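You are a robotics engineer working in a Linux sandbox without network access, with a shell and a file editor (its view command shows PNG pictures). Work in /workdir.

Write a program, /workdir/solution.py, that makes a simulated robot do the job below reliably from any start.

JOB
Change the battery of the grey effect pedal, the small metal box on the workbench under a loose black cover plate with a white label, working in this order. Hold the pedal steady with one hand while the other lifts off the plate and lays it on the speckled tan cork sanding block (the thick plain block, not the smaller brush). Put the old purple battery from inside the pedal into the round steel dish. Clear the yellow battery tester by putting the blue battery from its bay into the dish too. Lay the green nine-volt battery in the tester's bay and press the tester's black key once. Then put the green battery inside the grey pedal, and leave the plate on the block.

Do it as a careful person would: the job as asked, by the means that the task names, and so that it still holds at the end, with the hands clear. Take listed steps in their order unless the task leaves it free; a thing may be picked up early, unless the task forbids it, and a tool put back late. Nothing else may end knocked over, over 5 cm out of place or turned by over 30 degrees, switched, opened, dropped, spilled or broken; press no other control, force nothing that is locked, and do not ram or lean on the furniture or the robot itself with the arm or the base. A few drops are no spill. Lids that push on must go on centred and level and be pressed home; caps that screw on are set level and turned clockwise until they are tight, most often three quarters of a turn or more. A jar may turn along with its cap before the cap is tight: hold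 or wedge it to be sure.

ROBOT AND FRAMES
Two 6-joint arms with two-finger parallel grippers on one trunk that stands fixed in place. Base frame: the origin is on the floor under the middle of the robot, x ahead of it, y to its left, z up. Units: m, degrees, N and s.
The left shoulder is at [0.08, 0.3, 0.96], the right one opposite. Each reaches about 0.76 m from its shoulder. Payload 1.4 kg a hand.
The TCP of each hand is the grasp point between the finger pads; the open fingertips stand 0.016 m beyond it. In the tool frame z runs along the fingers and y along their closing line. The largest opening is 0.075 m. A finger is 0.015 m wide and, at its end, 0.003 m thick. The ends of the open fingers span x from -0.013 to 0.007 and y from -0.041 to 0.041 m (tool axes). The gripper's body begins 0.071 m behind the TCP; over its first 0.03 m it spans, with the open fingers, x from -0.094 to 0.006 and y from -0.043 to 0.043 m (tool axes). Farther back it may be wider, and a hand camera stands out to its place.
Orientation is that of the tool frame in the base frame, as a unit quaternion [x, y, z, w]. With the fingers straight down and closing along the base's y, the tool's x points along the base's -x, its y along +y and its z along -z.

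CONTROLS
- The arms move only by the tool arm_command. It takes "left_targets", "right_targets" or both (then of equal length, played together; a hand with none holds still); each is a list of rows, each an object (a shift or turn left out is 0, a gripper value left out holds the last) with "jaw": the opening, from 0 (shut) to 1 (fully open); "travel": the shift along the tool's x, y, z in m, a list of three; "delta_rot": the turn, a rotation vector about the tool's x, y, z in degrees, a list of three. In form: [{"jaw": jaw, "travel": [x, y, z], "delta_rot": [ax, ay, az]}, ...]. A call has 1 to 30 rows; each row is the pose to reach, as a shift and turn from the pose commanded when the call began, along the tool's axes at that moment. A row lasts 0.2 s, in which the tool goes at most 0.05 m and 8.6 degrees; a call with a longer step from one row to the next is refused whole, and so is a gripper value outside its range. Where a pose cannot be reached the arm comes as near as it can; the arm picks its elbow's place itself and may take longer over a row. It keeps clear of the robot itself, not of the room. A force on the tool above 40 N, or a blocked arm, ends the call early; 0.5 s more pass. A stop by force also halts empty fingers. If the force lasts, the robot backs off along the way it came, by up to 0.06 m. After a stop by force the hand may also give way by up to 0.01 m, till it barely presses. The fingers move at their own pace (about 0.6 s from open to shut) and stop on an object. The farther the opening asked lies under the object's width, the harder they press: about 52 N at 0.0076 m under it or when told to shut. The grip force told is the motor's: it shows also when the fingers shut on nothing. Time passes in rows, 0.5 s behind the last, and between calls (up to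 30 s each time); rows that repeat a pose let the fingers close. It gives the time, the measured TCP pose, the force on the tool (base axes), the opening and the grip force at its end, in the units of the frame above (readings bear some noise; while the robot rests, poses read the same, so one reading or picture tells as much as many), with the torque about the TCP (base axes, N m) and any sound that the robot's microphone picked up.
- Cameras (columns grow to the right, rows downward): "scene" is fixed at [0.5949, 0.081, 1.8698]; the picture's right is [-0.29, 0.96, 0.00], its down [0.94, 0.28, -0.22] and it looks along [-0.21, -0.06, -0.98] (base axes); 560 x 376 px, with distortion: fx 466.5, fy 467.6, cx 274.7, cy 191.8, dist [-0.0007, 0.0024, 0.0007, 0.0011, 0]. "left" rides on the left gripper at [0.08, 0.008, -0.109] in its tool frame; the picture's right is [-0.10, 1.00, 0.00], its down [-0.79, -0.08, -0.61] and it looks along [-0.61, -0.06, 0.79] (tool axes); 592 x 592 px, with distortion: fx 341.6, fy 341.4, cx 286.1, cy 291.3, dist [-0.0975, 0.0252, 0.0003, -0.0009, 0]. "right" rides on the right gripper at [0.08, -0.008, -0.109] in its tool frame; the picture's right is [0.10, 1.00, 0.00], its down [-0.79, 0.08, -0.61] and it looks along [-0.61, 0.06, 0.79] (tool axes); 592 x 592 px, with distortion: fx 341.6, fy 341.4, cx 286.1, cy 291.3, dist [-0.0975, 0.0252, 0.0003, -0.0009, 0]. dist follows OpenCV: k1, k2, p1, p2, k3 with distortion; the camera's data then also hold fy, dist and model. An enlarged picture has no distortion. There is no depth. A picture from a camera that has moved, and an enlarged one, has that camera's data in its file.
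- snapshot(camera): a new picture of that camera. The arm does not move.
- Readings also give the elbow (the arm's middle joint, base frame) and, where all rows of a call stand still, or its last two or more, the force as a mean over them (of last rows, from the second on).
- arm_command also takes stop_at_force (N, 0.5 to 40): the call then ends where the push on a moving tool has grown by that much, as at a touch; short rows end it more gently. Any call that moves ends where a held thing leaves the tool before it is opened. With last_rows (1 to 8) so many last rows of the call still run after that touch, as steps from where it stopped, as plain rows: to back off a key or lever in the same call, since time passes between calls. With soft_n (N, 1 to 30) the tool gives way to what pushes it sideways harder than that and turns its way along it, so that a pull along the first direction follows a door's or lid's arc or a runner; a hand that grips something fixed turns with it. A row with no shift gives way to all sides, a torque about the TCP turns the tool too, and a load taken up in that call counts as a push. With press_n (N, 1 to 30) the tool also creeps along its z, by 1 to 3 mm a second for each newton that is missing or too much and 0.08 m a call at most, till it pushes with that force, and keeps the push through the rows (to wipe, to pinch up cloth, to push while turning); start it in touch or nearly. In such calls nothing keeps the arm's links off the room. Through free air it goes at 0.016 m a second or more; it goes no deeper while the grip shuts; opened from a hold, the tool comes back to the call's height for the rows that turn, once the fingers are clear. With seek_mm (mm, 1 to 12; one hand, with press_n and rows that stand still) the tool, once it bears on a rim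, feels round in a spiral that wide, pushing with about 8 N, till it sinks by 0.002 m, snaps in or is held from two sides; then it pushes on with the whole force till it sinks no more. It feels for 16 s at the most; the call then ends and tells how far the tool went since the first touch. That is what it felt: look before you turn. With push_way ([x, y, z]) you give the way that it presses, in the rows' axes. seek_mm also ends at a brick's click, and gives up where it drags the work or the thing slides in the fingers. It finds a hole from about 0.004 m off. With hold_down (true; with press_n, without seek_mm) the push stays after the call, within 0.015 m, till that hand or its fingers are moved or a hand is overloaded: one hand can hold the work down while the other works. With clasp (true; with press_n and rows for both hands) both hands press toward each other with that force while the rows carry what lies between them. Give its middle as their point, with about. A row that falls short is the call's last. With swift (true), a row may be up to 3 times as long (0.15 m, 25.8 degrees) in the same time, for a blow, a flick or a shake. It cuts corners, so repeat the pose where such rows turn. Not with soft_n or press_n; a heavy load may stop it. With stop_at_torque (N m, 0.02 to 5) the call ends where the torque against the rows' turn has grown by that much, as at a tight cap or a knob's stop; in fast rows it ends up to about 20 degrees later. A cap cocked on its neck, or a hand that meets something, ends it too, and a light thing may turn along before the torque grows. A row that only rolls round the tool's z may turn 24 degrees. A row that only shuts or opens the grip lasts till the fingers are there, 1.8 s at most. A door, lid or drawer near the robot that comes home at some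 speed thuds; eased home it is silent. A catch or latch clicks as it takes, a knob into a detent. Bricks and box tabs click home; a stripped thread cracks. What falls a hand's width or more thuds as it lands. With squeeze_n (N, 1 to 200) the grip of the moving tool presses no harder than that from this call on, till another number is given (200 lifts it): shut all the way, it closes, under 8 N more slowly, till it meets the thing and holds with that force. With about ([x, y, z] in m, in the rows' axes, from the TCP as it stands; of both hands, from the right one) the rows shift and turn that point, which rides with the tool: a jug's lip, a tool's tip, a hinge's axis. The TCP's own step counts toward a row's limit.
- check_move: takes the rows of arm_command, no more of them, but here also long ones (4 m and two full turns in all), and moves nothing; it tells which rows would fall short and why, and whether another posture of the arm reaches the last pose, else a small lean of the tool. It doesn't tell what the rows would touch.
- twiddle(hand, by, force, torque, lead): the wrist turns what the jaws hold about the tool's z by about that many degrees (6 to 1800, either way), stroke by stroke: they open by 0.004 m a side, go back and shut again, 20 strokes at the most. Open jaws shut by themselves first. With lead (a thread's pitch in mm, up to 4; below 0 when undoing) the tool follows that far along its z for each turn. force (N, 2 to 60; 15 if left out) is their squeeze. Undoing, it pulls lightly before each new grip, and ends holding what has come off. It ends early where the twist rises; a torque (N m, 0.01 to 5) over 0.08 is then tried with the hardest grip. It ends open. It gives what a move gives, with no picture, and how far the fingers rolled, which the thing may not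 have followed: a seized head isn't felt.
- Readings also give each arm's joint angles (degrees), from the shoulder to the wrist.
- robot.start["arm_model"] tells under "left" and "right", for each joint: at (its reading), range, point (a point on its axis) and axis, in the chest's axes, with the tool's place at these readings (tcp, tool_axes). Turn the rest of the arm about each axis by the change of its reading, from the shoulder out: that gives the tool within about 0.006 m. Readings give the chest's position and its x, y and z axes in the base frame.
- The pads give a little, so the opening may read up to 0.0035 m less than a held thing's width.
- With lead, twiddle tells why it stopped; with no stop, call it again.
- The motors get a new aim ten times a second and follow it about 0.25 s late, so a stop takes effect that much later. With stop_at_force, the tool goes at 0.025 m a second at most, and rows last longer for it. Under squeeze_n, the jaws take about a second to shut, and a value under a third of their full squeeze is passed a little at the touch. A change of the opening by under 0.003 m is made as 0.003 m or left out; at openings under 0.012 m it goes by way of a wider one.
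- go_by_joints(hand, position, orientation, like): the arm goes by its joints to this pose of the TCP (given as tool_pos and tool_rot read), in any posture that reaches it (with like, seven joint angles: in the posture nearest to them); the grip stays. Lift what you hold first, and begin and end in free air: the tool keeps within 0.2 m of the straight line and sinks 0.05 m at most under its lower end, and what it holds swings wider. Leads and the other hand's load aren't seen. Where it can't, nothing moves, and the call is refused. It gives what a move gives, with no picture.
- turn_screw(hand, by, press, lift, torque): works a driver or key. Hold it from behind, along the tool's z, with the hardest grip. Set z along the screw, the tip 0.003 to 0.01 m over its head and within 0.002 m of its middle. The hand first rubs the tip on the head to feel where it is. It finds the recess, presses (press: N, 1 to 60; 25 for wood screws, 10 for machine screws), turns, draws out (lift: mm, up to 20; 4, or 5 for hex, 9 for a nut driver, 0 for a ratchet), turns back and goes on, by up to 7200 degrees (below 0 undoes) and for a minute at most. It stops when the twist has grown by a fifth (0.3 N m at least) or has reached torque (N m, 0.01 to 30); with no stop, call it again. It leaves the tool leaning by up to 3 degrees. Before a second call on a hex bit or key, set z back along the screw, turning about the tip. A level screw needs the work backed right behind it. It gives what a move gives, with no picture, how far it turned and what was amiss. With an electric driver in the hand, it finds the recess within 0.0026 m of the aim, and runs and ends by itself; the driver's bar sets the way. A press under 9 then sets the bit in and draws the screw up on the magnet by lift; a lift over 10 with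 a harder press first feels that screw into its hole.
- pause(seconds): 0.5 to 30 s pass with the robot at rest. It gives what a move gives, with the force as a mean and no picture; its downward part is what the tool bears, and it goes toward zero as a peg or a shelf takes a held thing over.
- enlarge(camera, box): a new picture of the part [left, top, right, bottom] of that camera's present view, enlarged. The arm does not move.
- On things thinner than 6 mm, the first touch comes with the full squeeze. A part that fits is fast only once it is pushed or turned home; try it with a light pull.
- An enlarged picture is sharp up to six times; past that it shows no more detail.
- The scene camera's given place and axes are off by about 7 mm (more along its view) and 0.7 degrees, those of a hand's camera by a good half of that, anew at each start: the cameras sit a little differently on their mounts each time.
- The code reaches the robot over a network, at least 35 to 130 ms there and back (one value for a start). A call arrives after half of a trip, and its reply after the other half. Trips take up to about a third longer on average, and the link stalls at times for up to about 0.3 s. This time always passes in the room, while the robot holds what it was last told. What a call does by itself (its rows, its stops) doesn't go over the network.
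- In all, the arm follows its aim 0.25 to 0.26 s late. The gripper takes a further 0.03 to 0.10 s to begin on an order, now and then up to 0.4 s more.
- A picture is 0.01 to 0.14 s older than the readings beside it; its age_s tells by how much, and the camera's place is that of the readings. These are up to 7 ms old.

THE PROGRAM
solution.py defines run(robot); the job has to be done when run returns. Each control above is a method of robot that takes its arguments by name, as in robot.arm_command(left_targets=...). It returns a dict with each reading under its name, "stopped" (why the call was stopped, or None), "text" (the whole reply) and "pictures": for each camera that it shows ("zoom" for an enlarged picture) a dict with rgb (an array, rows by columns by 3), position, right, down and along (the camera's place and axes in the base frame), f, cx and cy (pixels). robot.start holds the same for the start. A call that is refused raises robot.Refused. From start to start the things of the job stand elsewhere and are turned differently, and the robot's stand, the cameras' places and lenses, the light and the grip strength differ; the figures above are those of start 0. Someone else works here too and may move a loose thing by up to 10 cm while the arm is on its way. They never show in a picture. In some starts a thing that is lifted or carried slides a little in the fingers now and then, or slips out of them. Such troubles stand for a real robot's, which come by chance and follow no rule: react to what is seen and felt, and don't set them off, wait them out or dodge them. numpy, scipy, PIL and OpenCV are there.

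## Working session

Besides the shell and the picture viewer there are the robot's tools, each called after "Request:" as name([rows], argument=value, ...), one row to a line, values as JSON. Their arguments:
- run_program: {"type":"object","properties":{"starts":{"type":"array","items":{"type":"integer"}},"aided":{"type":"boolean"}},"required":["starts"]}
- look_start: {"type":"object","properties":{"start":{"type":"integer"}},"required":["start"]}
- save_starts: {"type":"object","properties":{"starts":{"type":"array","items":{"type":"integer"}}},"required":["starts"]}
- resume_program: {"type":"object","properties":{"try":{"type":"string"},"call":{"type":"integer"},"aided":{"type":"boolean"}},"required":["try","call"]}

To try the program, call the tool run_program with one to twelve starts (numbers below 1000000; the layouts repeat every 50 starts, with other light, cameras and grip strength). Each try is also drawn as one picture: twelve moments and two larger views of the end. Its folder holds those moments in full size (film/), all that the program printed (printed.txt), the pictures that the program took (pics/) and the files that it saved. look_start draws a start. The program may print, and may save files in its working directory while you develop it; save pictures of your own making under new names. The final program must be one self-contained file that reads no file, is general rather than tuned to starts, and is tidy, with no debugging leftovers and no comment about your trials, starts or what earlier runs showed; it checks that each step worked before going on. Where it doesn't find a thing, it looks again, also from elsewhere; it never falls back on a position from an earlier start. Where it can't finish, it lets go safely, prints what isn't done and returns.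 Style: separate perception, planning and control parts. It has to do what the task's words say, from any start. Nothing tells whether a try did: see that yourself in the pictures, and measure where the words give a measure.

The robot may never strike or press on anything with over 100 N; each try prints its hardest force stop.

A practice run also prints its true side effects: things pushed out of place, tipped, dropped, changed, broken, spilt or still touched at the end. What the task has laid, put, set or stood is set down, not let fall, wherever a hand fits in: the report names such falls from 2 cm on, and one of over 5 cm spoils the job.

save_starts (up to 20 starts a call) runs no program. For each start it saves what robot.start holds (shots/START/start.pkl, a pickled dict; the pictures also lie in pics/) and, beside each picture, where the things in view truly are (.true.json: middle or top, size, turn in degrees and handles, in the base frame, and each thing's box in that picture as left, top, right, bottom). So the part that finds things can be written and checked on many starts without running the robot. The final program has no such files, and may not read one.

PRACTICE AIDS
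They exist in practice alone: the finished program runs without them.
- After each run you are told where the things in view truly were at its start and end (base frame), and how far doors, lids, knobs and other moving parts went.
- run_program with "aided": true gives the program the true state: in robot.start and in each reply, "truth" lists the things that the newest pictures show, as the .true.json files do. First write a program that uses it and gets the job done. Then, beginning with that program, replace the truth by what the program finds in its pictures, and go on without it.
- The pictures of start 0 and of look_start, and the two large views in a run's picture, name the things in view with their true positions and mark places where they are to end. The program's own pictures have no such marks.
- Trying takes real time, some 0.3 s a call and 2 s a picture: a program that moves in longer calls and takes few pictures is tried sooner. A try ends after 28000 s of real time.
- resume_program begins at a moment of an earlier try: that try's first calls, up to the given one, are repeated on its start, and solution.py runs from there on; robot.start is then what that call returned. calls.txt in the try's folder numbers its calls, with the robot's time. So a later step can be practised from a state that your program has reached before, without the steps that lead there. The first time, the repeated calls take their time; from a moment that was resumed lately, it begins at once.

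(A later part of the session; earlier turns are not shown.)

Request:
run_program(starts=[72,73,74,75,76,77,78,79,80,81,82,83], aided=true)

```text
start 72: the program ran to its end; ended at 201 s after 118 calls; force stops 0; side effects: none; picture: runs/032_start72/film.png
truly, at the start (base frame, m): grey effect pedal middle [0.47, -0.07, 0.904], turned 0.0 degrees; pedal base plate middle [0.445, -0.064, 0.929], turned 0.0 degrees; sanding block middle [0.41, 0.17, 0.895], turned -61.0 degrees; old nine-volt battery middle [0.498, -0.071, 0.904], turned -90.0 degrees; steel parts dish middle [0.55, 0.1, 0.901], turned -90.0 degrees; blue nine-volt battery middle [0.502, -0.225, 0.902], turned -90.0 degrees; green nine-volt battery middle [0.384, -0.19, 0.888], turned 116.0 degrees; tester bay top [0.502, -0.223, 0.894], turned -90.0 degrees; battery test key middle [0.502, -0.285, 0.909], slid to -0.0 (shut 0.0, open 0.002); battery tester middle [0.52, -0.25, 0.893], turned -90.0 degrees; grey pedal jack middle [0.446, -0.109, 0.902], turned to 0.0 degrees (shut 0.0, open 8.0); volume pot middle [0.675, 0.27, 0.903], turned -90.0 degrees; pot holding block middle [0.675, 0.255, 0.895], turned -90.0 degrees; red hookup wire middle [0.675, 0.238, 0.908], turned -90.0 degrees; desoldering wick middle [0.691, 0.114, 0.884], turned -20.0 degrees; scorched soldering board middle [0.715, 0.265, 0.883], turned -90.0 degrees
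truly, at the end (base frame, m): grey effect pedal middle [0.47, -0.07, 0.904], turned -1.0 degrees; pedal base plate middle [0.413, 0.172, 0.911], turned -61.0 degrees; sanding block middle [0.41, 0.169, 0.895], turned -61.0 degrees; old nine-volt battery middle [0.498, -0.071, 0.904], turned -91.0 degrees; steel parts dish middle [0.55, 0.1, 0.901], turned -90.0 degrees; blue nine-volt battery middle [0.502, -0.225, 0.902], turned -90.0 degrees; green nine-volt battery middle [0.384, -0.19, 0.888], turned 116.0 degrees; tester bay top [0.502, -0.223, 0.894], turned -90.0 degrees; battery test key middle [0.502, -0.285, 0.909], slid to -0.0 (shut 0.0, open 0.002); battery tester middle [0.52, -0.25, 0.893], turned -90.0 degrees; grey pedal jack middle [0.445, -0.108, 0.902], turned to 0.0 degrees (shut 0.0, open 8.0); volume pot middle [0.675, 0.27, 0.903], turned -90.0 degrees
truly, parts that move: battery test key slides from 0 (shut) to 2 (open) mm: -0 at the start, -0 to -0 on the way, -0 at the end; grey pedal jack turns from 0 (shut) to 8 (open) degrees: 0 at the start, 0 to 0 on the way, 0 at the end
INJECTED DROP at -0.13
Trying again: the plate slipped out of the left hand.
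The battery is changed.
real time 346

start 73: the program ran to its end; ended at 176 s after 94 calls; force stops 0; side effects: none; picture: runs/032_start73/film.png
truly, at the start (base frame, m): grey effect pedal middle [0.42, 0.03, 0.904], turned 0.0 degrees; pedal base plate middle [0.395, 0.036, 0.929], turned 0.0 degrees; sanding block middle [0.364, 0.282, 0.895], turned -86.0 degrees; old nine-volt battery middle [0.448, 0.029, 0.904], turned -90.0 degrees; steel parts dish middle [0.5, 0.2, 0.901], turned -90.0 degrees; blue nine-volt battery middle [0.452, -0.125, 0.902], turned -90.0 degrees; green nine-volt battery middle [0.347, -0.075, 0.888], turned 47.0 degrees; tester bay top [0.452, -0.123, 0.894], turned -90.0 degrees; battery test key middle [0.452, -0.185, 0.909], slid to -0.0 (shut 0.0, open 0.002); red hookup wire middle [0.625, 0.338, 0.908], turned -90.0 degrees; volume pot middle [0.625, 0.37, 0.903], turned -90.0 degrees; pot holding block middle [0.625, 0.355, 0.895], turned -90.0 degrees; desoldering wick middle [0.641, 0.214, 0.884], turned -20.0 degrees; red plectrum middle [0.614, 0.145, 0.881], turned -60.0 degrees; top bench drawer middle [0.485, -0.57, 0.76], slid to 0.0 (shut 0.0, open 0.36); blue plectrum middle [0.61, 0.109, 0.881], turned 10.0 degrees
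truly, at the end (base frame, m): grey effect pedal middle [0.421, 0.029, 0.904], turned -1.0 degrees; pedal base plate middle [0.364, 0.283, 0.911], turned -86.0 degrees; sanding block middle [0.364, 0.282, 0.895], turned -86.0 degrees; old nine-volt battery middle [0.448, 0.028, 0.904], turned -91.0 degrees; steel parts dish middle [0.5, 0.2, 0.901], turned -90.0 degrees; blue nine-volt battery middle [0.452, -0.125, 0.902], turned -90.0 degrees; green nine-volt battery middle [0.347, -0.075, 0.888], turned 47.0 degrees; tester bay top [0.452, -0.123, 0.894], turned -90.0 degrees; battery test key middle [0.452, -0.185, 0.909], slid to -0.0 (shut 0.0, open 0.002); battery tester middle [0.47, -0.15, 0.893], turned -90.0 degrees; grey pedal jack middle [0.396, -0.009, 0.902], turned to 0.0 degrees (shut 0.0, open 8.0); volume pot middle [0.625, 0.37, 0.903], turned -90.0 degrees; red hookup wire middle [0.625, 0.338, 0.908], turned -90.0 degrees; pot holding block middle [0.625, 0.355, 0.895], turned -90.0 degrees; spare guitar neck middle [0.628, -0.409, 0.89], turned -90.0 degrees; desoldering wick middle [0.641, 0.214, 0.884], turned -20.0 degrees
truly, parts that move: battery test key slides from 0 (shut) to 2 (open) mm: -0 at the start, -0 to -0 on the way, -0 at the end; top bench drawer slides from 0 (shut) to 360 (open) mm: 0 at the start, 0 to 0 on the way, 0 at the end; grey pedal jack turns from 0 (shut) to 8 (open) degrees: 0 at the start, 0 to 0 on the way, 0 at the end
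INJECTED DROP at 0.33
Trying again: the plate slipped out of the left hand.
The battery is changed.
real time 293

start 74: the program ran to its end; ended at 125 s after 61 calls; force stops 0; side effects: pedal base plate tipped; pedal base plate was dropped, not set down; picture: runs/032_start74/film.png
truly, at the start (base frame, m): grey effect pedal middle [0.47, -0.02, 0.904], turned 0.0 degrees; pedal base plate middle [0.445, -0.014, 0.929], turned 0.0 degrees; sanding block middle [0.391, 0.204, 0.895], turned 82.0 degrees; old nine-volt battery middle [0.498, -0.021, 0.904], turned -90.0 degrees; steel parts dish middle [0.537, 0.145, 0.901], turned -93.0 degrees; blue nine-volt battery middle [0.502, -0.175, 0.902], turned -90.0 degrees; green nine-volt battery middle [0.368, -0.099, 0.888], turned -58.0 degrees; tester bay top [0.502, -0.173, 0.894], turned -90.0 degrees; battery test key middle [0.502, -0.235, 0.909], slid to -0.0 (shut 0.0, open 0.002); battery tester middle [0.52, -0.2, 0.893], turned -90.0 degrees; grey pedal jack middle [0.446, -0.059, 0.902], turned to 0.0 degrees (shut 0.0, open 8.0); top bench drawer middle [0.535, -0.62, 0.76], slid to 0.0 (shut 0.0, open 0.36); red plectrum middle [0.664, 0.095, 0.881], turned -60.0 degrees; spare guitar neck middle [0.678, -0.459, 0.89], turned -90.0 degrees; blue plectrum middle [0.66, 0.059, 0.881], turned 10.0 degrees
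truly, at the end (base frame, m): grey effect pedal middle [0.47, -0.02, 0.904], turned 0.0 degrees; pedal base plate middle [0.438, 0.042, 0.906], turned 0.0 degrees; sanding block middle [0.391, 0.204, 0.895], turned 82.0 degrees; old nine-volt battery middle [0.498, -0.022, 0.904], turned -90.0 degrees; steel parts dish middle [0.537, 0.145, 0.901], turned -93.0 degrees; blue nine-volt battery middle [0.502, -0.175, 0.902], turned -90.0 degrees; green nine-volt battery middle [0.368, -0.099, 0.888], turned -58.0 degrees; tester bay top [0.502, -0.173, 0.894], turned -90.0 degrees; battery test key middle [0.502, -0.235, 0.909], slid to -0.0 (shut 0.0, open 0.002); battery tester middle [0.52, -0.2, 0.893], turned -90.0 degrees; grey pedal jack middle [0.446, -0.059, 0.902], turned to 0.0 degrees (shut 0.0, open 8.0); pot holding block middle [0.675, 0.305, 0.895], turned -90.0 degrees; red hookup wire middle [0.675, 0.288, 0.908], turned -90.0 degrees
truly, parts that move: battery test key slides from 0 (shut) to 2 (open) mm: -0 at the start, -0 to -0 on the way, -0 at the end; grey pedal jack turns from 0 (shut) to 8 (open) degrees: 0 at the start, 0 to 0 on the way, 0 at the end; top bench drawer slides from 0 (shut) to 360 (open) mm: 0 at the start, 0 to 0 on the way, 0 at the end
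INJECTED DROP at 0.15
Trying again: the plate slipped out of the left hand.
Stopping: no hand can take the plate to the block.
Not done: hold the pedal and lay its plate on the block
real time 226

start 75: the program ran to its end; ended at 184 s after 93 calls; force stops 0; side effects: none; picture: runs/032_start75/film.png
truly, at the start (base frame, m): grey effect pedal middle [0.52, 0.03, 0.904], turned 0.0 degrees; pedal base plate middle [0.495, 0.036, 0.929], turned 0.0 degrees; sanding block middle [0.433, 0.219, 0.895], turned 8.0 degrees; old nine-volt battery middle [0.548, 0.029, 0.904], turned -90.0 degrees; steel parts dish middle [0.6, 0.2, 0.901], turned -90.0 degrees; blue nine-volt battery middle [0.552, -0.125, 0.902], turned -90.0 degrees; green nine-volt battery middle [0.489, -0.121, 0.888], turned -85.0 degrees; tester bay top [0.552, -0.123, 0.894], turned -90.0 degrees; battery test key middle [0.552, -0.185, 0.909], slid to -0.0 (shut 0.0, open 0.002); battery tester middle [0.57, -0.15, 0.893], turned -90.0 degrees; top bench drawer middle [0.585, -0.57, 0.76], slid to 0.0 (shut 0.0, open 0.36); pot holding block middle [0.725, 0.355, 0.895], turned -90.0 degrees; red hookup wire middle [0.725, 0.338, 0.908], turned -90.0 degrees; desoldering wick middle [0.741, 0.214, 0.884], turned -20.0 degrees; volume pot middle [0.725, 0.37, 0.903], turned -90.0 degrees; red plectrum middle [0.714, 0.145, 0.881], turned -60.0 degrees
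truly, at the end (base frame, m): grey effect pedal middle [0.516, 0.022, 0.904], turned 7.0 degrees; pedal base plate middle [0.433, 0.218, 0.911], turned 7.0 degrees; sanding block middle [0.433, 0.219, 0.895], turned 8.0 degrees; old nine-volt battery middle [0.544, 0.024, 0.904], turned -84.0 degrees; steel parts dish middle [0.6, 0.2, 0.901], turned -90.0 degrees; blue nine-volt battery middle [0.552, -0.125, 0.902], turned -90.0 degrees; green nine-volt battery middle [0.489, -0.121, 0.888], turned -85.0 degrees; tester bay top [0.552, -0.123, 0.894], turned -90.0 degrees; battery test key middle [0.552, -0.185, 0.909], slid to -0.0 (shut 0.0, open 0.002); battery tester middle [0.57, -0.15, 0.893], turned -90.0 degrees; grey pedal jack middle [0.497, -0.019, 0.902], turned to 0.0 degrees (shut 0.0, open 8.0)
truly, parts that move: battery test key slides from 0 (shut) to 2 (open) mm: -0 at the start, -0 to -0 on the way, -0 at the end; top bench drawer slides from 0 (shut) to 360 (open) mm: 0 at the start, 0 to 0 on the way, 0 at the end; grey pedal jack turns from 0 (shut) to 8 (open) degrees: 0 at the start, 0 to 0 on the way, 0 at the end
INJECTED DROP at 0.46
Trying again: the plate slipped out of the left hand.
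The battery is changed.
real time 304

start 76: the program ran to its end; ended at 156 s after 88 calls; force stops 0; side effects: none; picture: runs/032_start76/film.png
truly, at the start (base frame, m): grey effect pedal middle [0.47, -0.02, 0.904], turned 0.0 degrees; pedal base plate middle [0.445, -0.014, 0.929], turned 0.0 degrees; sanding block middle [0.38, 0.13, 0.895], turned 72.0 degrees; old nine-volt battery middle [0.498, -0.021, 0.904], turned -90.0 degrees; steel parts dish middle [0.537, 0.13, 0.901], turned 159.0 degrees; blue nine-volt battery middle [0.502, -0.175, 0.902], turned -90.0 degrees; green nine-volt battery middle [0.399, -0.087, 0.888], turned 9.0 degrees; tester bay top [0.502, -0.173, 0.894], turned -90.0 degrees; battery test key middle [0.502, -0.235, 0.909], slid to -0.0 (shut 0.0, open 0.002); battery tester middle [0.52, -0.2, 0.893], turned -90.0 degrees; grey pedal jack middle [0.446, -0.059, 0.902], turned to 0.0 degrees (shut 0.0, open 8.0); pot holding block middle [0.675, 0.305, 0.895], turned -90.0 degrees; volume pot middle [0.675, 0.32, 0.903], turned -90.0 degrees; red hookup wire middle [0.675, 0.288, 0.908], turned -90.0 degrees; desoldering wick middle [0.691, 0.164, 0.884], turned -20.0 degrees; top bench drawer middle [0.535, -0.62, 0.76], slid to 0.0 (shut 0.0, open 0.36)
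truly, at the end (base frame, m): grey effect pedal middle [0.481, -0.042, 0.904], turned -9.0 degrees; pedal base plate middle [0.437, -0.008, 0.929], turned -18.0 degrees; sanding block middle [0.38, 0.13, 0.895], turned 72.0 degrees; old nine-volt battery middle [0.508, -0.047, 0.904], turned -99.0 degrees; steel parts dish middle [0.537, 0.13, 0.901], turned 159.0 degrees; blue nine-volt battery middle [0.502, -0.175, 0.902], turned -90.0 degrees; green nine-volt battery middle [0.399, -0.087, 0.888], turned 9.0 degrees; grey pedal jack middle [0.452, -0.076, 0.902], turned to 0.0 degrees (shut 0.0, open 8.0); battery tester middle [0.52, -0.2, 0.893], turned -90.0 degrees; blue plectrum middle [0.66, 0.059, 0.881], turned 10.0 degrees; red plectrum middle [0.664, 0.095, 0.881], turned -60.0 degrees; wire offcut middle [0.732, 0.04, 0.882], turned -50.0 degrees; desoldering wick middle [0.691, 0.164, 0.884], turned -20.0 degrees; guitar lead plug middle [0.765, 0.156, 0.887], turned 1.0 degrees; red hookup wire middle [0.675, 0.288, 0.908], turned -90.0 degrees; pot holding block middle [0.675, 0.305, 0.895], turned -90.0 degrees
truly, parts that move: battery test key slides from 0 (shut) to 2 (open) mm: -0 at the start, -0 to -0 on the way, -0 at the end; grey pedal jack turns from 0 (shut) to 8 (open) degrees: 0 at the start, 0 to 0 on the way, 0 at the end; top bench drawer slides from 0 (shut) to 360 (open) mm: 0 at the start, 0 to 0 on the way, 0 at the end
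INJECTED DROP at 0.08
Trying again: the plate slipped out of the left hand.
Trying again: the plate is not where it was.
Trying again: row 1 steps farther than a row can; nothing moved.
Trying again: row 4 steps farther than a row can; nothing moved.
Trying again: row 4 steps farther than a row can; nothing moved.
Trying again: row 4 steps farther than a row can; nothing moved.
Trying again: row 4 steps farther than a row can; nothing moved.
Trying again: row 4 steps farther than a row can; nothing moved.
Trying again: the right arm stopped (right hand out of reach, approached as far as the arm can).
Stopping: the right arm stopped (right hand out of reach, approached as far as the arm can).
Trying again: row 4 steps farther than a row can; nothing moved.
Trying again: the right arm stopped (right hand out of reach, approached as far as the arm can).
Trying again: the right arm stopped (right hand out of reach, approached as far as the arm can).
Trying again: the right arm stopped (right hand out of reach, approached as far as the arm can).
Trying again: the right arm stopped (right hand out of reach, approached as far as the arm can).
Trying again: the right arm stopped (right hand out of reach, approached as far as the arm can).
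Trying again: the right arm stopped (right hand out of reach, approached as far as the arm can).
Trying again: the right arm stopped (right hand out of reach, approached as far as the arm can).
Trying again: the right arm stopped (right hand out of reach, approached as far as the arm can).
Not done: hold the pedal and lay its plate on the block; draw the hands back
real time 274

start 77: the program ran to its end; ended at 201 s after 125 calls; force stops 0; side effects: none; picture: runs/032_start77/film.png
truly, at the start (base frame, m): grey effect pedal middle [0.47, -0.02, 0.904], turned 0.0 degrees; pedal base plate middle [0.445, -0.014, 0.929], turned 0.0 degrees; sanding block middle [0.399, 0.159, 0.895], turned -40.0 degrees; old nine-volt battery middle [0.498, -0.021, 0.904], turned -90.0 degrees; steel parts dish middle [0.55, 0.15, 0.901], turned -90.0 degrees; blue nine-volt battery middle [0.502, -0.175, 0.902], turned -90.0 degrees; green nine-volt battery middle [0.383, -0.111, 0.888], turned 154.0 degrees; tester bay top [0.502, -0.173, 0.894], turned -90.0 degrees; battery test key middle [0.502, -0.235, 0.909], slid to -0.0 (shut 0.0, open 0.002); battery tester middle [0.52, -0.2, 0.893], turned -90.0 degrees; top bench drawer middle [0.535, -0.62, 0.76], slid to 0.0 (shut 0.0, open 0.36); red plectrum middle [0.664, 0.095, 0.881], turned -60.0 degrees; spare guitar neck middle [0.678, -0.459, 0.89], turned -90.0 degrees; blue plectrum middle [0.66, 0.059, 0.881], turned 10.0 degrees
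truly, at the end (base frame, m): grey effect pedal middle [0.471, -0.02, 0.904], turned 0.0 degrees; pedal base plate middle [0.403, 0.16, 0.911], turned -41.0 degrees; sanding block middle [0.399, 0.159, 0.895], turned -40.0 degrees; old nine-volt battery middle [0.499, -0.022, 0.904], turned -91.0 degrees; steel parts dish middle [0.55, 0.15, 0.901], turned -90.0 degrees; blue nine-volt battery middle [0.502, -0.175, 0.902], turned -90.0 degrees; green nine-volt battery middle [0.383, -0.111, 0.888], turned 154.0 degrees; tester bay top [0.502, -0.173, 0.894], turned -90.0 degrees; battery test key middle [0.502, -0.235, 0.909], slid to -0.0 (shut 0.0, open 0.002); battery tester middle [0.52, -0.2, 0.893], turned -90.0 degrees; grey pedal jack middle [0.447, -0.059, 0.902], turned to 0.0 degrees (shut 0.0, open 8.0); volume pot middle [0.675, 0.32, 0.903], turned -90.0 degrees
truly, parts that move: battery test key slides from 0 (shut) to 2 (open) mm: -0 at the start, -0 to -0 on the way, -0 at the end; top bench drawer slides from 0 (shut) to 360 (open) mm: 0 at the start, 0 to 0 on the way, 0 at the end; grey pedal jack turns from 0 (shut) to 8 (open) degrees: 0 at the start, 0 to 0 on the way, 0 at the end
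INJECTED DROP at 0.09
Trying again: the plate slipped out of the left hand.
The battery is changed.
real time 362

start 78: the program ran to its end; ended at 174 s after 104 calls; force stops 0; side effects: none; picture: runs/032_start78/film.png
truly, at the start (base frame, m): grey effect pedal middle [0.47, -0.02, 0.904], turned 0.0 degrees; pedal base plate middle [0.445, -0.014, 0.929], turned 0.0 degrees; sanding block middle [0.366, 0.211, 0.895], turned 96.0 degrees; old nine-volt battery middle [0.498, -0.021, 0.904], turned -90.0 degrees; steel parts dish middle [0.523, 0.142, 0.901], turned -23.0 degrees; blue nine-volt battery middle [0.502, -0.175, 0.902], turned -90.0 degrees; green nine-volt battery middle [0.386, -0.188, 0.888], turned -89.0 degrees; tester bay top [0.502, -0.173, 0.894], turned -90.0 degrees; battery test key middle [0.502, -0.235, 0.909], slid to -0.0 (shut 0.0, open 0.002); battery tester middle [0.52, -0.2, 0.893], turned -90.0 degrees; top bench drawer middle [0.535, -0.62, 0.76], slid to 0.0 (shut 0.0, open 0.36); spare guitar neck middle [0.678, -0.459, 0.89], turned -90.0 degrees; case latch wing middle [0.605, 0.656, 0.912], turned to 0.0 degrees (shut 0.0, open 180.0); desoldering wick middle [0.691, 0.164, 0.884], turned -20.0 degrees
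truly, at the end (base frame, m): grey effect pedal middle [0.469, -0.022, 0.904], turned 1.0 degrees; pedal base plate middle [0.367, 0.211, 0.911], turned -84.0 degrees; sanding block middle [0.366, 0.211, 0.895], turned 96.0 degrees; old nine-volt battery middle [0.497, -0.023, 0.904], turned -89.0 degrees; steel parts dish middle [0.523, 0.142, 0.901], turned -23.0 degrees; blue nine-volt battery middle [0.502, -0.175, 0.902], turned -90.0 degrees; green nine-volt battery middle [0.386, -0.188, 0.888], turned -89.0 degrees; tester bay top [0.502, -0.173, 0.894], turned -90.0 degrees; battery test key middle [0.502, -0.235, 0.909], slid to -0.0 (shut 0.0, open 0.002); battery tester middle [0.52, -0.2, 0.893], turned -90.0 degrees; grey pedal jack middle [0.446, -0.061, 0.902], turned to -0.0 degrees (shut 0.0, open 8.0); pot holding block middle [0.675, 0.305, 0.895], turned -90.0 degrees; red hookup wire middle [0.675, 0.288, 0.908], turned -90.0 degrees
truly, parts that move: battery test key slides from 0 (shut) to 2 (open) mm: -0 at the start, -0 to -0 on the way, -0 at the end; top bench drawer slides from 0 (shut) to 360 (open) mm: 0 at the start, 0 to 0 on the way, 0 at the end; case latch wing turns from 0 (shut) to 180 (open) degrees: 0 at the start, 0 to 0 on the way, 0 at the end; grey pedal jack turns from 0 (shut) to 8 (open) degrees: 0 at the start, 0 to 0 on the way, -0 at the end
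INJECTED DROP at 0.36
Trying again: the plate slipped out of the left hand.
The battery is changed.
real time 313

start 79: the program ran to its end; ended at 188 s after 106 calls; force stops 0; side effects: none; picture: runs/032_start79/film.png
truly, at the start (base frame, m): grey effect pedal middle [0.47, -0.02, 0.904], turned 0.0 degrees; pedal base plate middle [0.445, -0.014, 0.929], turned 0.0 degrees; sanding block middle [0.381, 0.257, 0.895], turned -57.0 degrees; old nine-volt battery middle [0.498, -0.021, 0.904], turned -90.0 degrees; steel parts dish middle [0.55, 0.15, 0.901], turned -90.0 degrees; blue nine-volt battery middle [0.502, -0.175, 0.902], turned -90.0 degrees; green nine-volt battery middle [0.381, -0.139, 0.888], turned 50.0 degrees; tester bay top [0.502, -0.173, 0.894], turned -90.0 degrees; battery test key middle [0.502, -0.235, 0.909], slid to -0.0 (shut 0.0, open 0.002); battery tester middle [0.52, -0.2, 0.893], turned -90.0 degrees; grey pedal jack middle [0.446, -0.059, 0.902], turned to 0.0 degrees (shut 0.0, open 8.0); volume pot middle [0.675, 0.32, 0.903], turned -90.0 degrees; pot holding block middle [0.675, 0.305, 0.895], turned -90.0 degrees; red hookup wire middle [0.675, 0.288, 0.908], turned -90.0 degrees; top bench drawer middle [0.535, -0.62, 0.76], slid to 0.0 (shut 0.0, open 0.36); spare guitar neck middle [0.678, -0.459, 0.89], turned -90.0 degrees
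truly, at the end (base frame, m): grey effect pedal middle [0.472, -0.017, 0.904], turned -3.0 degrees; pedal base plate middle [0.38, 0.263, 0.911], turned -57.0 degrees; sanding block middle [0.381, 0.257, 0.895], turned -57.0 degrees; old nine-volt battery middle [0.5, -0.02, 0.904], turned -94.0 degrees; steel parts dish middle [0.551, 0.226, 0.901], turned -95.0 degrees; blue nine-volt battery middle [0.502, -0.175, 0.902], turned -90.0 degrees; green nine-volt battery middle [0.381, -0.139, 0.888], turned 50.0 degrees; tester bay top [0.502, -0.173, 0.894], turned -90.0 degrees; battery test key middle [0.502, -0.235, 0.909], slid to -0.0 (shut 0.0, open 0.002); battery tester middle [0.52, -0.2, 0.893], turned -90.0 degrees; grey pedal jack middle [0.446, -0.054, 0.902], turned to 0.0 degrees (shut 0.0, open 8.0); volume pot middle [0.675, 0.32, 0.903], turned -90.0 degrees; pot holding block middle [0.675, 0.305, 0.895], turned -90.0 degrees; red hookup wire middle [0.675, 0.288, 0.908], turned -90.0 degrees
truly, parts that move: battery test key slides from 0 (shut) to 2 (open) mm: -0 at the start, -0 to -0 on the way, -0 at the end; grey pedal jack turns from 0 (shut) to 8 (open) degrees: 0 at the start, 0 to 0 on the way, 0 at the end; top bench drawer slides from 0 (shut) to 360 (open) mm: 0 at the start, 0 to 0 on the way, 0 at the end
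INJECTED DROP at 0.31
Trying again: the plate slipped out of the left hand.
The battery is changed.
real time 329

start 80: the program ran to its end; ended at 188 s after 98 calls; force stops 0; side effects: none; picture: runs/032_start80/film.png
truly, at the start (base frame, m): grey effect pedal middle [0.52, 0.03, 0.904], turned 0.0 degrees; pedal base plate middle [0.495, 0.036, 0.929], turned 0.0 degrees; sanding block middle [0.444, 0.219, 0.895], turned -169.0 degrees; old nine-volt battery middle [0.548, 0.029, 0.904], turned -90.0 degrees; steel parts dish middle [0.6, 0.2, 0.901], turned -90.0 degrees; blue nine-volt battery middle [0.552, -0.125, 0.902], turned -90.0 degrees; green nine-volt battery middle [0.49, -0.13, 0.888], turned 142.0 degrees; tester bay top [0.552, -0.123, 0.894], turned -90.0 degrees; battery test key middle [0.552, -0.185, 0.909], slid to -0.0 (shut 0.0, open 0.002); battery tester middle [0.57, -0.15, 0.893], turned -90.0 degrees; grey pedal jack middle [0.496, -0.009, 0.902], turned to 0.0 degrees (shut 0.0, open 8.0); top bench drawer middle [0.585, -0.57, 0.76], slid to 0.0 (shut 0.0, open 0.36); pot holding block middle [0.725, 0.355, 0.895], turned -90.0 degrees; red hookup wire middle [0.725, 0.338, 0.908], turned -90.0 degrees; volume pot middle [0.725, 0.37, 0.903], turned -90.0 degrees; desoldering wick middle [0.741, 0.214, 0.884], turned -20.0 degrees
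truly, at the end (base frame, m): grey effect pedal middle [0.52, 0.028, 0.904], turned 0.0 degrees; pedal base plate middle [0.445, 0.218, 0.911], turned 10.0 degrees; sanding block middle [0.444, 0.219, 0.895], turned -169.0 degrees; old nine-volt battery middle [0.548, 0.027, 0.904], turned -90.0 degrees; steel parts dish middle [0.6, 0.2, 0.901], turned -90.0 degrees; blue nine-volt battery middle [0.552, -0.125, 0.902], turned -90.0 degrees; green nine-volt battery middle [0.49, -0.13, 0.888], turned 142.0 degrees; tester bay top [0.552, -0.123, 0.894], turned -90.0 degrees; battery test key middle [0.552, -0.185, 0.909], slid to -0.0 (shut 0.0, open 0.002); battery tester middle [0.57, -0.15, 0.893], turned -90.0 degrees; grey pedal jack middle [0.497, -0.011, 0.902], turned to 0.0 degrees (shut 0.0, open 8.0)
truly, parts that move: battery test key slides from 0 (shut) to 2 (open) mm: -0 at the start, -0 to -0 on the way, -0 at the end; grey pedal jack turns from 0 (shut) to 8 (open) degrees: 0 at the start, 0 to 0 on the way, 0 at the end; top bench drawer slides from 0 (shut) to 360 (open) mm: 0 at the start, 0 to 0 on the way, 0 at the end
INJECTED DROP at 0.13
Trying again: the plate slipped out of the left hand.
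The battery is changed.
real time 332

start 81: the program ran to its end; ended at 221 s after 113 calls; force stops 0; side effects: none; picture: runs/032_start81/film.png
truly, at the start (base frame, m): grey effect pedal middle [0.52, 0.03, 0.904], turned 0.0 degrees; pedal base plate middle [0.495, 0.036, 0.929], turned 0.0 degrees; sanding block middle [0.433, 0.127, 0.895], turned 1.0 degrees; old nine-volt battery middle [0.548, 0.029, 0.904], turned -90.0 degrees; steel parts dish middle [0.6, 0.2, 0.901], turned -90.0 degrees; blue nine-volt battery middle [0.552, -0.125, 0.902], turned -90.0 degrees; green nine-volt battery middle [0.425, -0.063, 0.888], turned -65.0 degrees; tester bay top [0.552, -0.123, 0.894], turned -90.0 degrees; battery test key middle [0.552, -0.185, 0.909], slid to -0.0 (shut 0.0, open 0.002); battery tester middle [0.57, -0.15, 0.893], turned -90.0 degrees; top bench drawer middle [0.585, -0.57, 0.76], slid to 0.0 (shut 0.0, open 0.36); pot holding block middle [0.725, 0.355, 0.895], turned -90.0 degrees; volume pot middle [0.725, 0.37, 0.903], turned -90.0 degrees; red plectrum middle [0.714, 0.145, 0.881], turned -60.0 degrees; spare guitar neck middle [0.728, -0.409, 0.89], turned -90.0 degrees; blue plectrum middle [0.71, 0.109, 0.881], turned 10.0 degrees
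truly, at the end (base frame, m): grey effect pedal middle [0.521, 0.028, 0.904], turned -1.0 degrees; pedal base plate middle [0.441, 0.127, 0.911], turned 2.0 degrees; sanding block middle [0.433, 0.127, 0.895], turned 1.0 degrees; old nine-volt battery middle [0.549, 0.027, 0.904], turned -91.0 degrees; steel parts dish middle [0.6, 0.2, 0.901], turned -90.0 degrees; blue nine-volt battery middle [0.552, -0.125, 0.902], turned -90.0 degrees; green nine-volt battery middle [0.425, -0.063, 0.888], turned -65.0 degrees; tester bay top [0.552, -0.123, 0.894], turned -90.0 degrees; battery test key middle [0.552, -0.185, 0.909], slid to -0.0 (shut 0.0, open 0.002); battery tester middle [0.57, -0.15, 0.893], turned -90.0 degrees; grey pedal jack middle [0.496, -0.011, 0.902], turned to 0.0 degrees (shut 0.0, open 8.0)
truly, parts that move: battery test key slides from 0 (shut) to 2 (open) mm: -0 at the start, -0 to -0 on the way, -0 at the end; top bench drawer slides from 0 (shut) to 360 (open) mm: 0 at the start, 0 to 0 on the way, 0 at the end; grey pedal jack turns from 0 (shut) to 8 (open) degrees: 0 at the start, 0 to 0 on the way, 0 at the end
INJECTED DROP at -0.05
Trying again: the plate slipped out of the left hand.
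The battery is changed.
real time 398

start 82: the program ran to its end; ended at 197 s after 106 calls; force stops 0; side effects: none; picture: runs/032_start82/film.png
truly, at the start (base frame, m): grey effect pedal middle [0.52, -0.02, 0.904], turned 0.0 degrees; pedal base plate middle [0.495, -0.014, 0.929], turned 0.0 degrees; sanding block middle [0.447, 0.178, 0.895], turned 26.0 degrees; old nine-volt battery middle [0.548, -0.021, 0.904], turned -90.0 degrees; steel parts dish middle [0.6, 0.15, 0.901], turned -90.0 degrees; blue nine-volt battery middle [0.552, -0.175, 0.902], turned -90.0 degrees; green nine-volt battery middle [0.416, -0.055, 0.888], turned 52.0 degrees; tester bay top [0.552, -0.173, 0.894], turned -90.0 degrees; battery test key middle [0.552, -0.235, 0.909], slid to -0.0 (shut 0.0, open 0.002); battery tester middle [0.57, -0.2, 0.893], turned -90.0 degrees; grey pedal jack middle [0.496, -0.059, 0.902], turned to 0.0 degrees (shut 0.0, open 8.0); desoldering wick middle [0.741, 0.164, 0.884], turned -20.0 degrees; top bench drawer middle [0.585, -0.62, 0.76], slid to 0.0 (shut 0.0, open 0.36)
truly, at the end (base frame, m): grey effect pedal middle [0.521, -0.02, 0.904], turned 0.0 degrees; pedal base plate middle [0.446, 0.179, 0.911], turned 26.0 degrees; sanding block middle [0.447, 0.178, 0.895], turned 26.0 degrees; old nine-volt battery middle [0.549, -0.022, 0.904], turned -90.0 degrees; steel parts dish middle [0.6, 0.15, 0.901], turned -90.0 degrees; blue nine-volt battery middle [0.552, -0.175, 0.902], turned -90.0 degrees; green nine-volt battery middle [0.416, -0.055, 0.888], turned 52.0 degrees; tester bay top [0.552, -0.173, 0.894], turned -90.0 degrees; battery test key middle [0.552, -0.235, 0.909], slid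 to -0.0 (shut 0.0, open 0.002); battery tester middle [0.57, -0.2, 0.893], turned -90.0 degrees; grey pedal jack middle [0.497, -0.059, 0.902], turned to 0.0 degrees (shut 0.0, open 8.0)
truly, parts that move: battery test key slides from 0 (shut) to 2 (open) mm: -0 at the start, -0 to -0 on the way, -0 at the end; grey pedal jack turns from 0 (shut) to 8 (open) degrees: 0 at the start, 0 to 0 on the way, 0 at the end; top bench drawer slides from 0 (shut) to 360 (open) mm: 0 at the start, 0 to 0 on the way, 0 at the end
INJECTED DROP at 0.51
Trying again: the plate slipped out of the left hand.
The battery is changed.
real time 362

start 83: the program ran to its end; ended at 148 s after 68 calls; force stops 0; side effects: none; picture: runs/032_start83/film.png
truly, at the start (base frame, m): grey effect pedal middle [0.52, 0.03, 0.904], turned 0.0 degrees; pedal base plate middle [0.495, 0.036, 0.929], turned 0.0 degrees; sanding block middle [0.445, 0.135, 0.895], turned 32.0 degrees; old nine-volt battery middle [0.548, 0.029, 0.904], turned -90.0 degrees; steel parts dish middle [0.607, 0.154, 0.901], turned 180.0 degrees; blue nine-volt battery middle [0.552, -0.125, 0.902], turned -90.0 degrees; green nine-volt battery middle [0.432, -0.099, 0.888], turned 47.0 degrees; tester bay top [0.552, -0.123, 0.894], turned -90.0 degrees; battery test key middle [0.552, -0.185, 0.909], slid to -0.0 (shut 0.0, open 0.002); battery tester middle [0.57, -0.15, 0.893], turned -90.0 degrees; top bench drawer middle [0.585, -0.57, 0.76], slid to 0.0 (shut 0.0, open 0.36); desoldering wick middle [0.741, 0.214, 0.884], turned -20.0 degrees; red plectrum middle [0.714, 0.145, 0.881], turned -60.0 degrees; spare guitar neck middle [0.728, -0.409, 0.89], turned -90.0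 degrees; blue plectrum middle [0.71, 0.109, 0.881], turned 10.0 degrees
truly, at the end (base frame, m): grey effect pedal middle [0.52, 0.029, 0.904], turned 0.0 degrees; pedal base plate middle [0.458, 0.092, 0.922], turned 14.0 degrees; sanding block middle [0.445, 0.135, 0.895], turned 32.0 degrees; old nine-volt battery middle [0.548, 0.028, 0.904], turned -90.0 degrees; steel parts dish middle [0.607, 0.154, 0.901], turned 180.0 degrees; blue nine-volt battery middle [0.552, -0.125, 0.902], turned -90.0 degrees; green nine-volt battery middle [0.432, -0.099, 0.888], turned 47.0 degrees; tester bay top [0.552, -0.123, 0.894], turned -90.0 degrees; battery test key middle [0.552, -0.185, 0.909], slid to -0.0 (shut 0.0, open 0.002); battery tester middle [0.57, -0.15, 0.893], turned -90.0 degrees; grey pedal jack middle [0.496, -0.009, 0.902], turned to 0.0 degrees (shut 0.0, open 8.0)
truly, parts that move: battery test key slides from 0 (shut) to 2 (open) mm: -0 at the start, -0 to -0 on the way, -0 at the end; top bench drawer slides from 0 (shut) to 360 (open) mm: 0 at the start, 0 to 0 on the way, 0 at the end; grey pedal jack turns from 0 (shut) to 8 (open) degrees: 0 at the start, 0 to 0 on the way, 0 at the end
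INJECTED DROP at 0.51
Trying again: the plate slipped out of the left hand.
Stopping: no hand can take the plate to the block.
Not done: hold the pedal and lay its plate on the block
real time 294
```

```bash
cd /workdir; grep -A400 "INJECTED" runs/032_start76/trace.txt | cut -c1-230 | head -70; sed -n '60,90p' runs/032_start76/calls.txt | cut -c1-200
```

```text
PRINT INJECTED DROP at 0.08
   #47 t=86 left rows=2  [367.5  24.7 977.8] w=0.0 g=39 F= [ 4.  -4.5  2.3]
PRINT Trying again: the plate slipped out of the left hand.
MOVE plate
   #48 t=87 right rows=1 jaw=18.0 [527.3 -45.9 932. ] w=18.0 g=0 F= [-0.3 -0.2 -2.3]
   #49 t=88 right rows=3  [528.3 -45.3 958. ] w=18.0 g=0 F= [-1.2 -0.7  0. ]
INSPECT plate
   #50 t=94 right rows=26  [ 282.2 -336.9 1060.8] w=18.0 g=0 F= [1.8 0.1 1.5]
   #51 t=96 left rows=5  [ 409.    21.1 1038.4] w=0.0 g=39 F= [-0.5  0.7 -0.4]
  look #52 left 0.9s/m15 corr [ 0.  -2.8  0.   0.1 -0.3  0.1] pla 0.97/206 e[-10.5  -7.8  -0.1]0 | ped 0.96/145 e[-10.7  -7.7   0. ]0 | tes 0.84/236 e[-10.7  -5.    0. ]-0 | dis 0.87/134 e[-11.   -6.6  -0. ] | blu 1.00/29 e[-9.5 -
INSPECT pedal
   #53 t=102 left rows=21  [ 281.9  351.6 1060.7] w=0.0 g=38 F= [ 2.2 -0.8  1.6]
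   #54 t=107 right rows=21  [ 454.   -26.2 1012.7] w=18.0 g=0 F= [0.6 1.5 1.3]
  look #55 right 3.7s/m16 corr [ 0.4 -2.6  1.   0.1  0.3  0.1] pla 0.92/183 e[-10.6  -6.6   0.4]0 | ped 0.22/269 e[-10.5  -6.6   0. ]-0 | tes 0.87/124 e[-10.7  -5.7   0. ]0 | blo 0.72/52 e[-10.4  -4.6   0. ]1 | dis 0.85/138 e[-10.
 approach right pedal cost 0.99 at [518.9 -49.1 934.3] yaw 90 pitch 50 roll 0 open 18
   #56 t=115 right rows=16  [526.1 -46.9 961.3] w=18.0 g=0 F= [-6.2 -0.3 -1.6]
  look #57 right 1.2s/m28 corr [-0.8  0.6 -0.4  0.  -0.1  0. ] pla 0.80/200 e[-9.8 -7.   0. ]0 | ped 0.86/201 e[-10.8  -5.7   0. ]-0 | blo? 0.11/29 e[-10.4  -4.6   0. ]1 | dis 0.72/146 e[-11.2  -7.2  -0. ]
   #58 t=117 right rows=2  [526.3 -46.4 956.7] w=18.0 g=0 F= [-3.4 -1.4 -0.1]
  look #59 right 0.8s/m29 corr [ 0.  -0.  -0.5 -0.   0.  -0. ] pla 0.80/198 e[-9.5 -7.   0. ]0 | ped 0.87/195 e[-10.9  -5.5   0. ]-0 | blo? 0.16/24 e[-10.4  -4.6   0. ]1 | dis 0.71/121 e[-11.6  -7.4  -0. ]
  steer miss [-1.4  0.4 -3.1  0. ] angle 0.4
   #60 t=120 right rows=5  [527.9 -46.  932.8] w=18.0 g=0 F= [-4.2 -0.7  1.4]
  lowered; off by [ 0.3  0.  -4.8] (0.0, 0.0025) {}
   #61 t=121 right rows=1 jaw=0.0 [527.7 -45.8 932.9] w=3.0 g=18 F= [-1.3 -0.5  0.7]
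   #62 t=122 left rows=1 jaw=75.0 [ 279.6  351.3 1060.7] w=75.0 g=0 F= [ 1.9 -0.4  1.4]
 approach left plate cost 0.61 at [418.4  -2.2 936.6] yaw -9 pitch 30 roll 1 open 75
   #63 t=129 left rows=28  [506.7  29.9 977.4] w=74.5 g=0 F= [-5.8  9.2  1.2]
  look #64 left 3.1s/m27 corr [ 0.7  5.1  1.1  0.4 -0.1  0.3] pla 0.83/100 e[-12.4  -9.5   0.5]0 | ped 0.94/83 e[-11.4  -8.4   0. ]-0 | tes 0.85/80 e[-11.9  -6.6   0. ]0 | dis 0.79/121 e[-11.5  -8.   -0. ]
   #65 t=134 left rows=6  [511.2  22.  978. ] w=74.2 g=0 F= [0.1 7.1 6.9]
  look #66 left 1.9s/m20 corr [ 0.4  3.5 -0.4 -0.2 -0.3 -0.3] pla 0.45/87 e[-17.6  -4.    0.5]-0 | ped 0.82/81 e[-16.   -5.8   0. ]-0 | tes 0.84/89 e[-12.3  -5.7   0. ]0 | dis 0.80/110 e[-11.6  -5.7  -0. ]
PRINT Trying again: the plate is not where it was.
PRINT Trying again: row 1 steps farther than a row can; nothing moved.
MOVE plate
   #67 t=138 right rows=1 jaw=18.0 [538.3 -64.5 931.9] w=17.7 g=0 F= [-3.  -6.5  0.4]
   #68 t=139 right rows=3  [534.9 -69.8 933.9] w=17.7 g=0 F= [-8.  -6.9 -5. ]
INSPECT plate
PRINT Trying again: row 4 steps farther than a row can; nothing moved.
   #69 t=140 right rows=3  [531.4 -72.7 935.5] w=17.7 g=0 F= [-8.  -7.6 -5.9]
MOVE plate
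INSPECT plate
PRINT Trying again: row 4 steps farther than a row can; nothing moved.
   #70 t=142 right rows=3  [529.2 -76.6 938.3] w=17.7 g=0 F= [-8.4 -8.6 -8.7]
MOVE plate
INSPECT plate
PRINT Trying again: row 4 steps farther than a row can; nothing moved.
   #71 t=144 right rows=8  [527.7 -81.4 942.6] w=17.7 g=0 F= [-6.1 -8.4 -7.5]
MOVE plate
INSPECT plate
PRINT Trying again: row 4 steps farther than a row can; nothing moved.
   #72 t=147 right rows=8  [528.  -82.8 945.2] w=17.7 g=0 F= [ 9.8 -3.7 -5. ]
MOVE plate
INSPECT plate
PRINT Trying again: row 4 steps farther than a row can; nothing moved.
   #73 t=148 right rows=7  [528.  -82.8 945.3] w=17.7 g=0 F= [ 8.7 -5.1 -5.1] right hand out of reach, approached as far as the arm can=row 1 (row 1: the arm would meet the other arm; short by 0.009 m and 1.0 degrees)
PRINT Trying again: the right arm stopped (right hand out of reach, approached as far as the arm can).
PRINT Stopping: the right arm stopped (right hand out of reach, approached as far as the arm can).
PRINT Trying again: row 4 steps farther than a row can; nothing moved.
   #74 t=150 right rows=7  [527.3 -83.6 946.9] w=17.7 g=0 F= [-2.3 -7.5 -8. ] right hand out of reach, approached as far as the arm can=row 1 (row 1: the arm would meet the other arm; short by 0.015 m and 2.0 degrees)
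PRINT Trying again: the right arm stopped (right hand out of reach, approached as far as the arm can).
   #75 t=150 right rows=7  [527.4 -83.6 947. ] w=17.7 g=0 F= [-1.7 -6.9 -8. ] right hand out of reach, approached as far as the arm can=row 1 (row 1: the arm would meet the other arm; short by 0.016 m and 2.0 degrees)
PRINT Trying again: the right arm stopped (right hand out of reach, approached as far as the arm can).
   #76 t=151 right rows=7  [527.4 -83.7 947.1] w=17.7 g=0 F= [-2.3 -6.4 -9.2] right hand out of reach, approached as far as the arm can=row 1 (row 1: the arm would meet the other arm; short by 0.015 m and 2.0 degrees)
PRINT Trying again: the right arm stopped (right hand out of reach, approached as far as the arm can).
   #77 t=152 right rows=7  [527.5 -83.7 947.2] w=17.7 g=0 F= [-1.2 -7.3 -8.3] right hand out of reach, approached as far as the arm can=row 1 (row 1: the arm would meet the other arm; short by 0.014 m and 2.0 degrees)
PRINT Trying again: the right arm stopped (right hand out of reach, approached as far as the arm can).
   #78 t=153 right rows=7  [527.5 -83.7 947.3] w=17.7 g=0 F= [-0.5 -7.6 -8.6] right hand out of reach, approached as far as the arm can=row 1 (row 1: the arm would meet the other arm; short by 0.014 m and 2.0 degrees)
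PRINT Trying again: the right arm stopped (right hand out of reach, approached as far as the arm can).
   #79 t=154 right rows=7  [527.6 -83.7 947.4] w=17.7 g=0 F= [ 0.  -6.2 -9.2] right hand out of reach, approached as far as the arm can=row 1 (row 1: the arm would meet the other arm; short by 0.014 m and 2.0 degrees)
PRINT Trying again: the right arm stopped (right hand out of reach, approached as far as the arm can).
   #80 t=155 right rows=7  [527.8 -83.8 947.6] w=17.7 g=0 F= [-1.2 -6.9 -8.4] right hand out of reach, approached as far as the arm can=row 1 (row 1: the arm would meet the other arm; short by 0.014 m and 2.0 degrees)
PRINT Trying again: the right arm stopped (right hand out of reach, approached as far as the arm can).
60 119.8 s arm_command
61 121.2 s arm_command
62 122.5 s arm_command
63 129.0 s arm_command
64 129.1 s snapshot
65 134.1 s arm_command
66 134.2 s snapshot
67 137.6 s arm_command
68 138.8 s arm_command
69 140.4 s arm_command
70 141.9 s arm_command
71 144.5 s arm_command
72 147.2 s arm_command
73 148.3 s arm_command
74 149.7 s arm_command
75 150.5 s arm_command
76 151.4 s arm_command
77 152.3 s arm_command
78 153.1 s arm_command
79 154.0 s arm_command
80 154.8 s arm_command
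81 155.7 s arm_command
```

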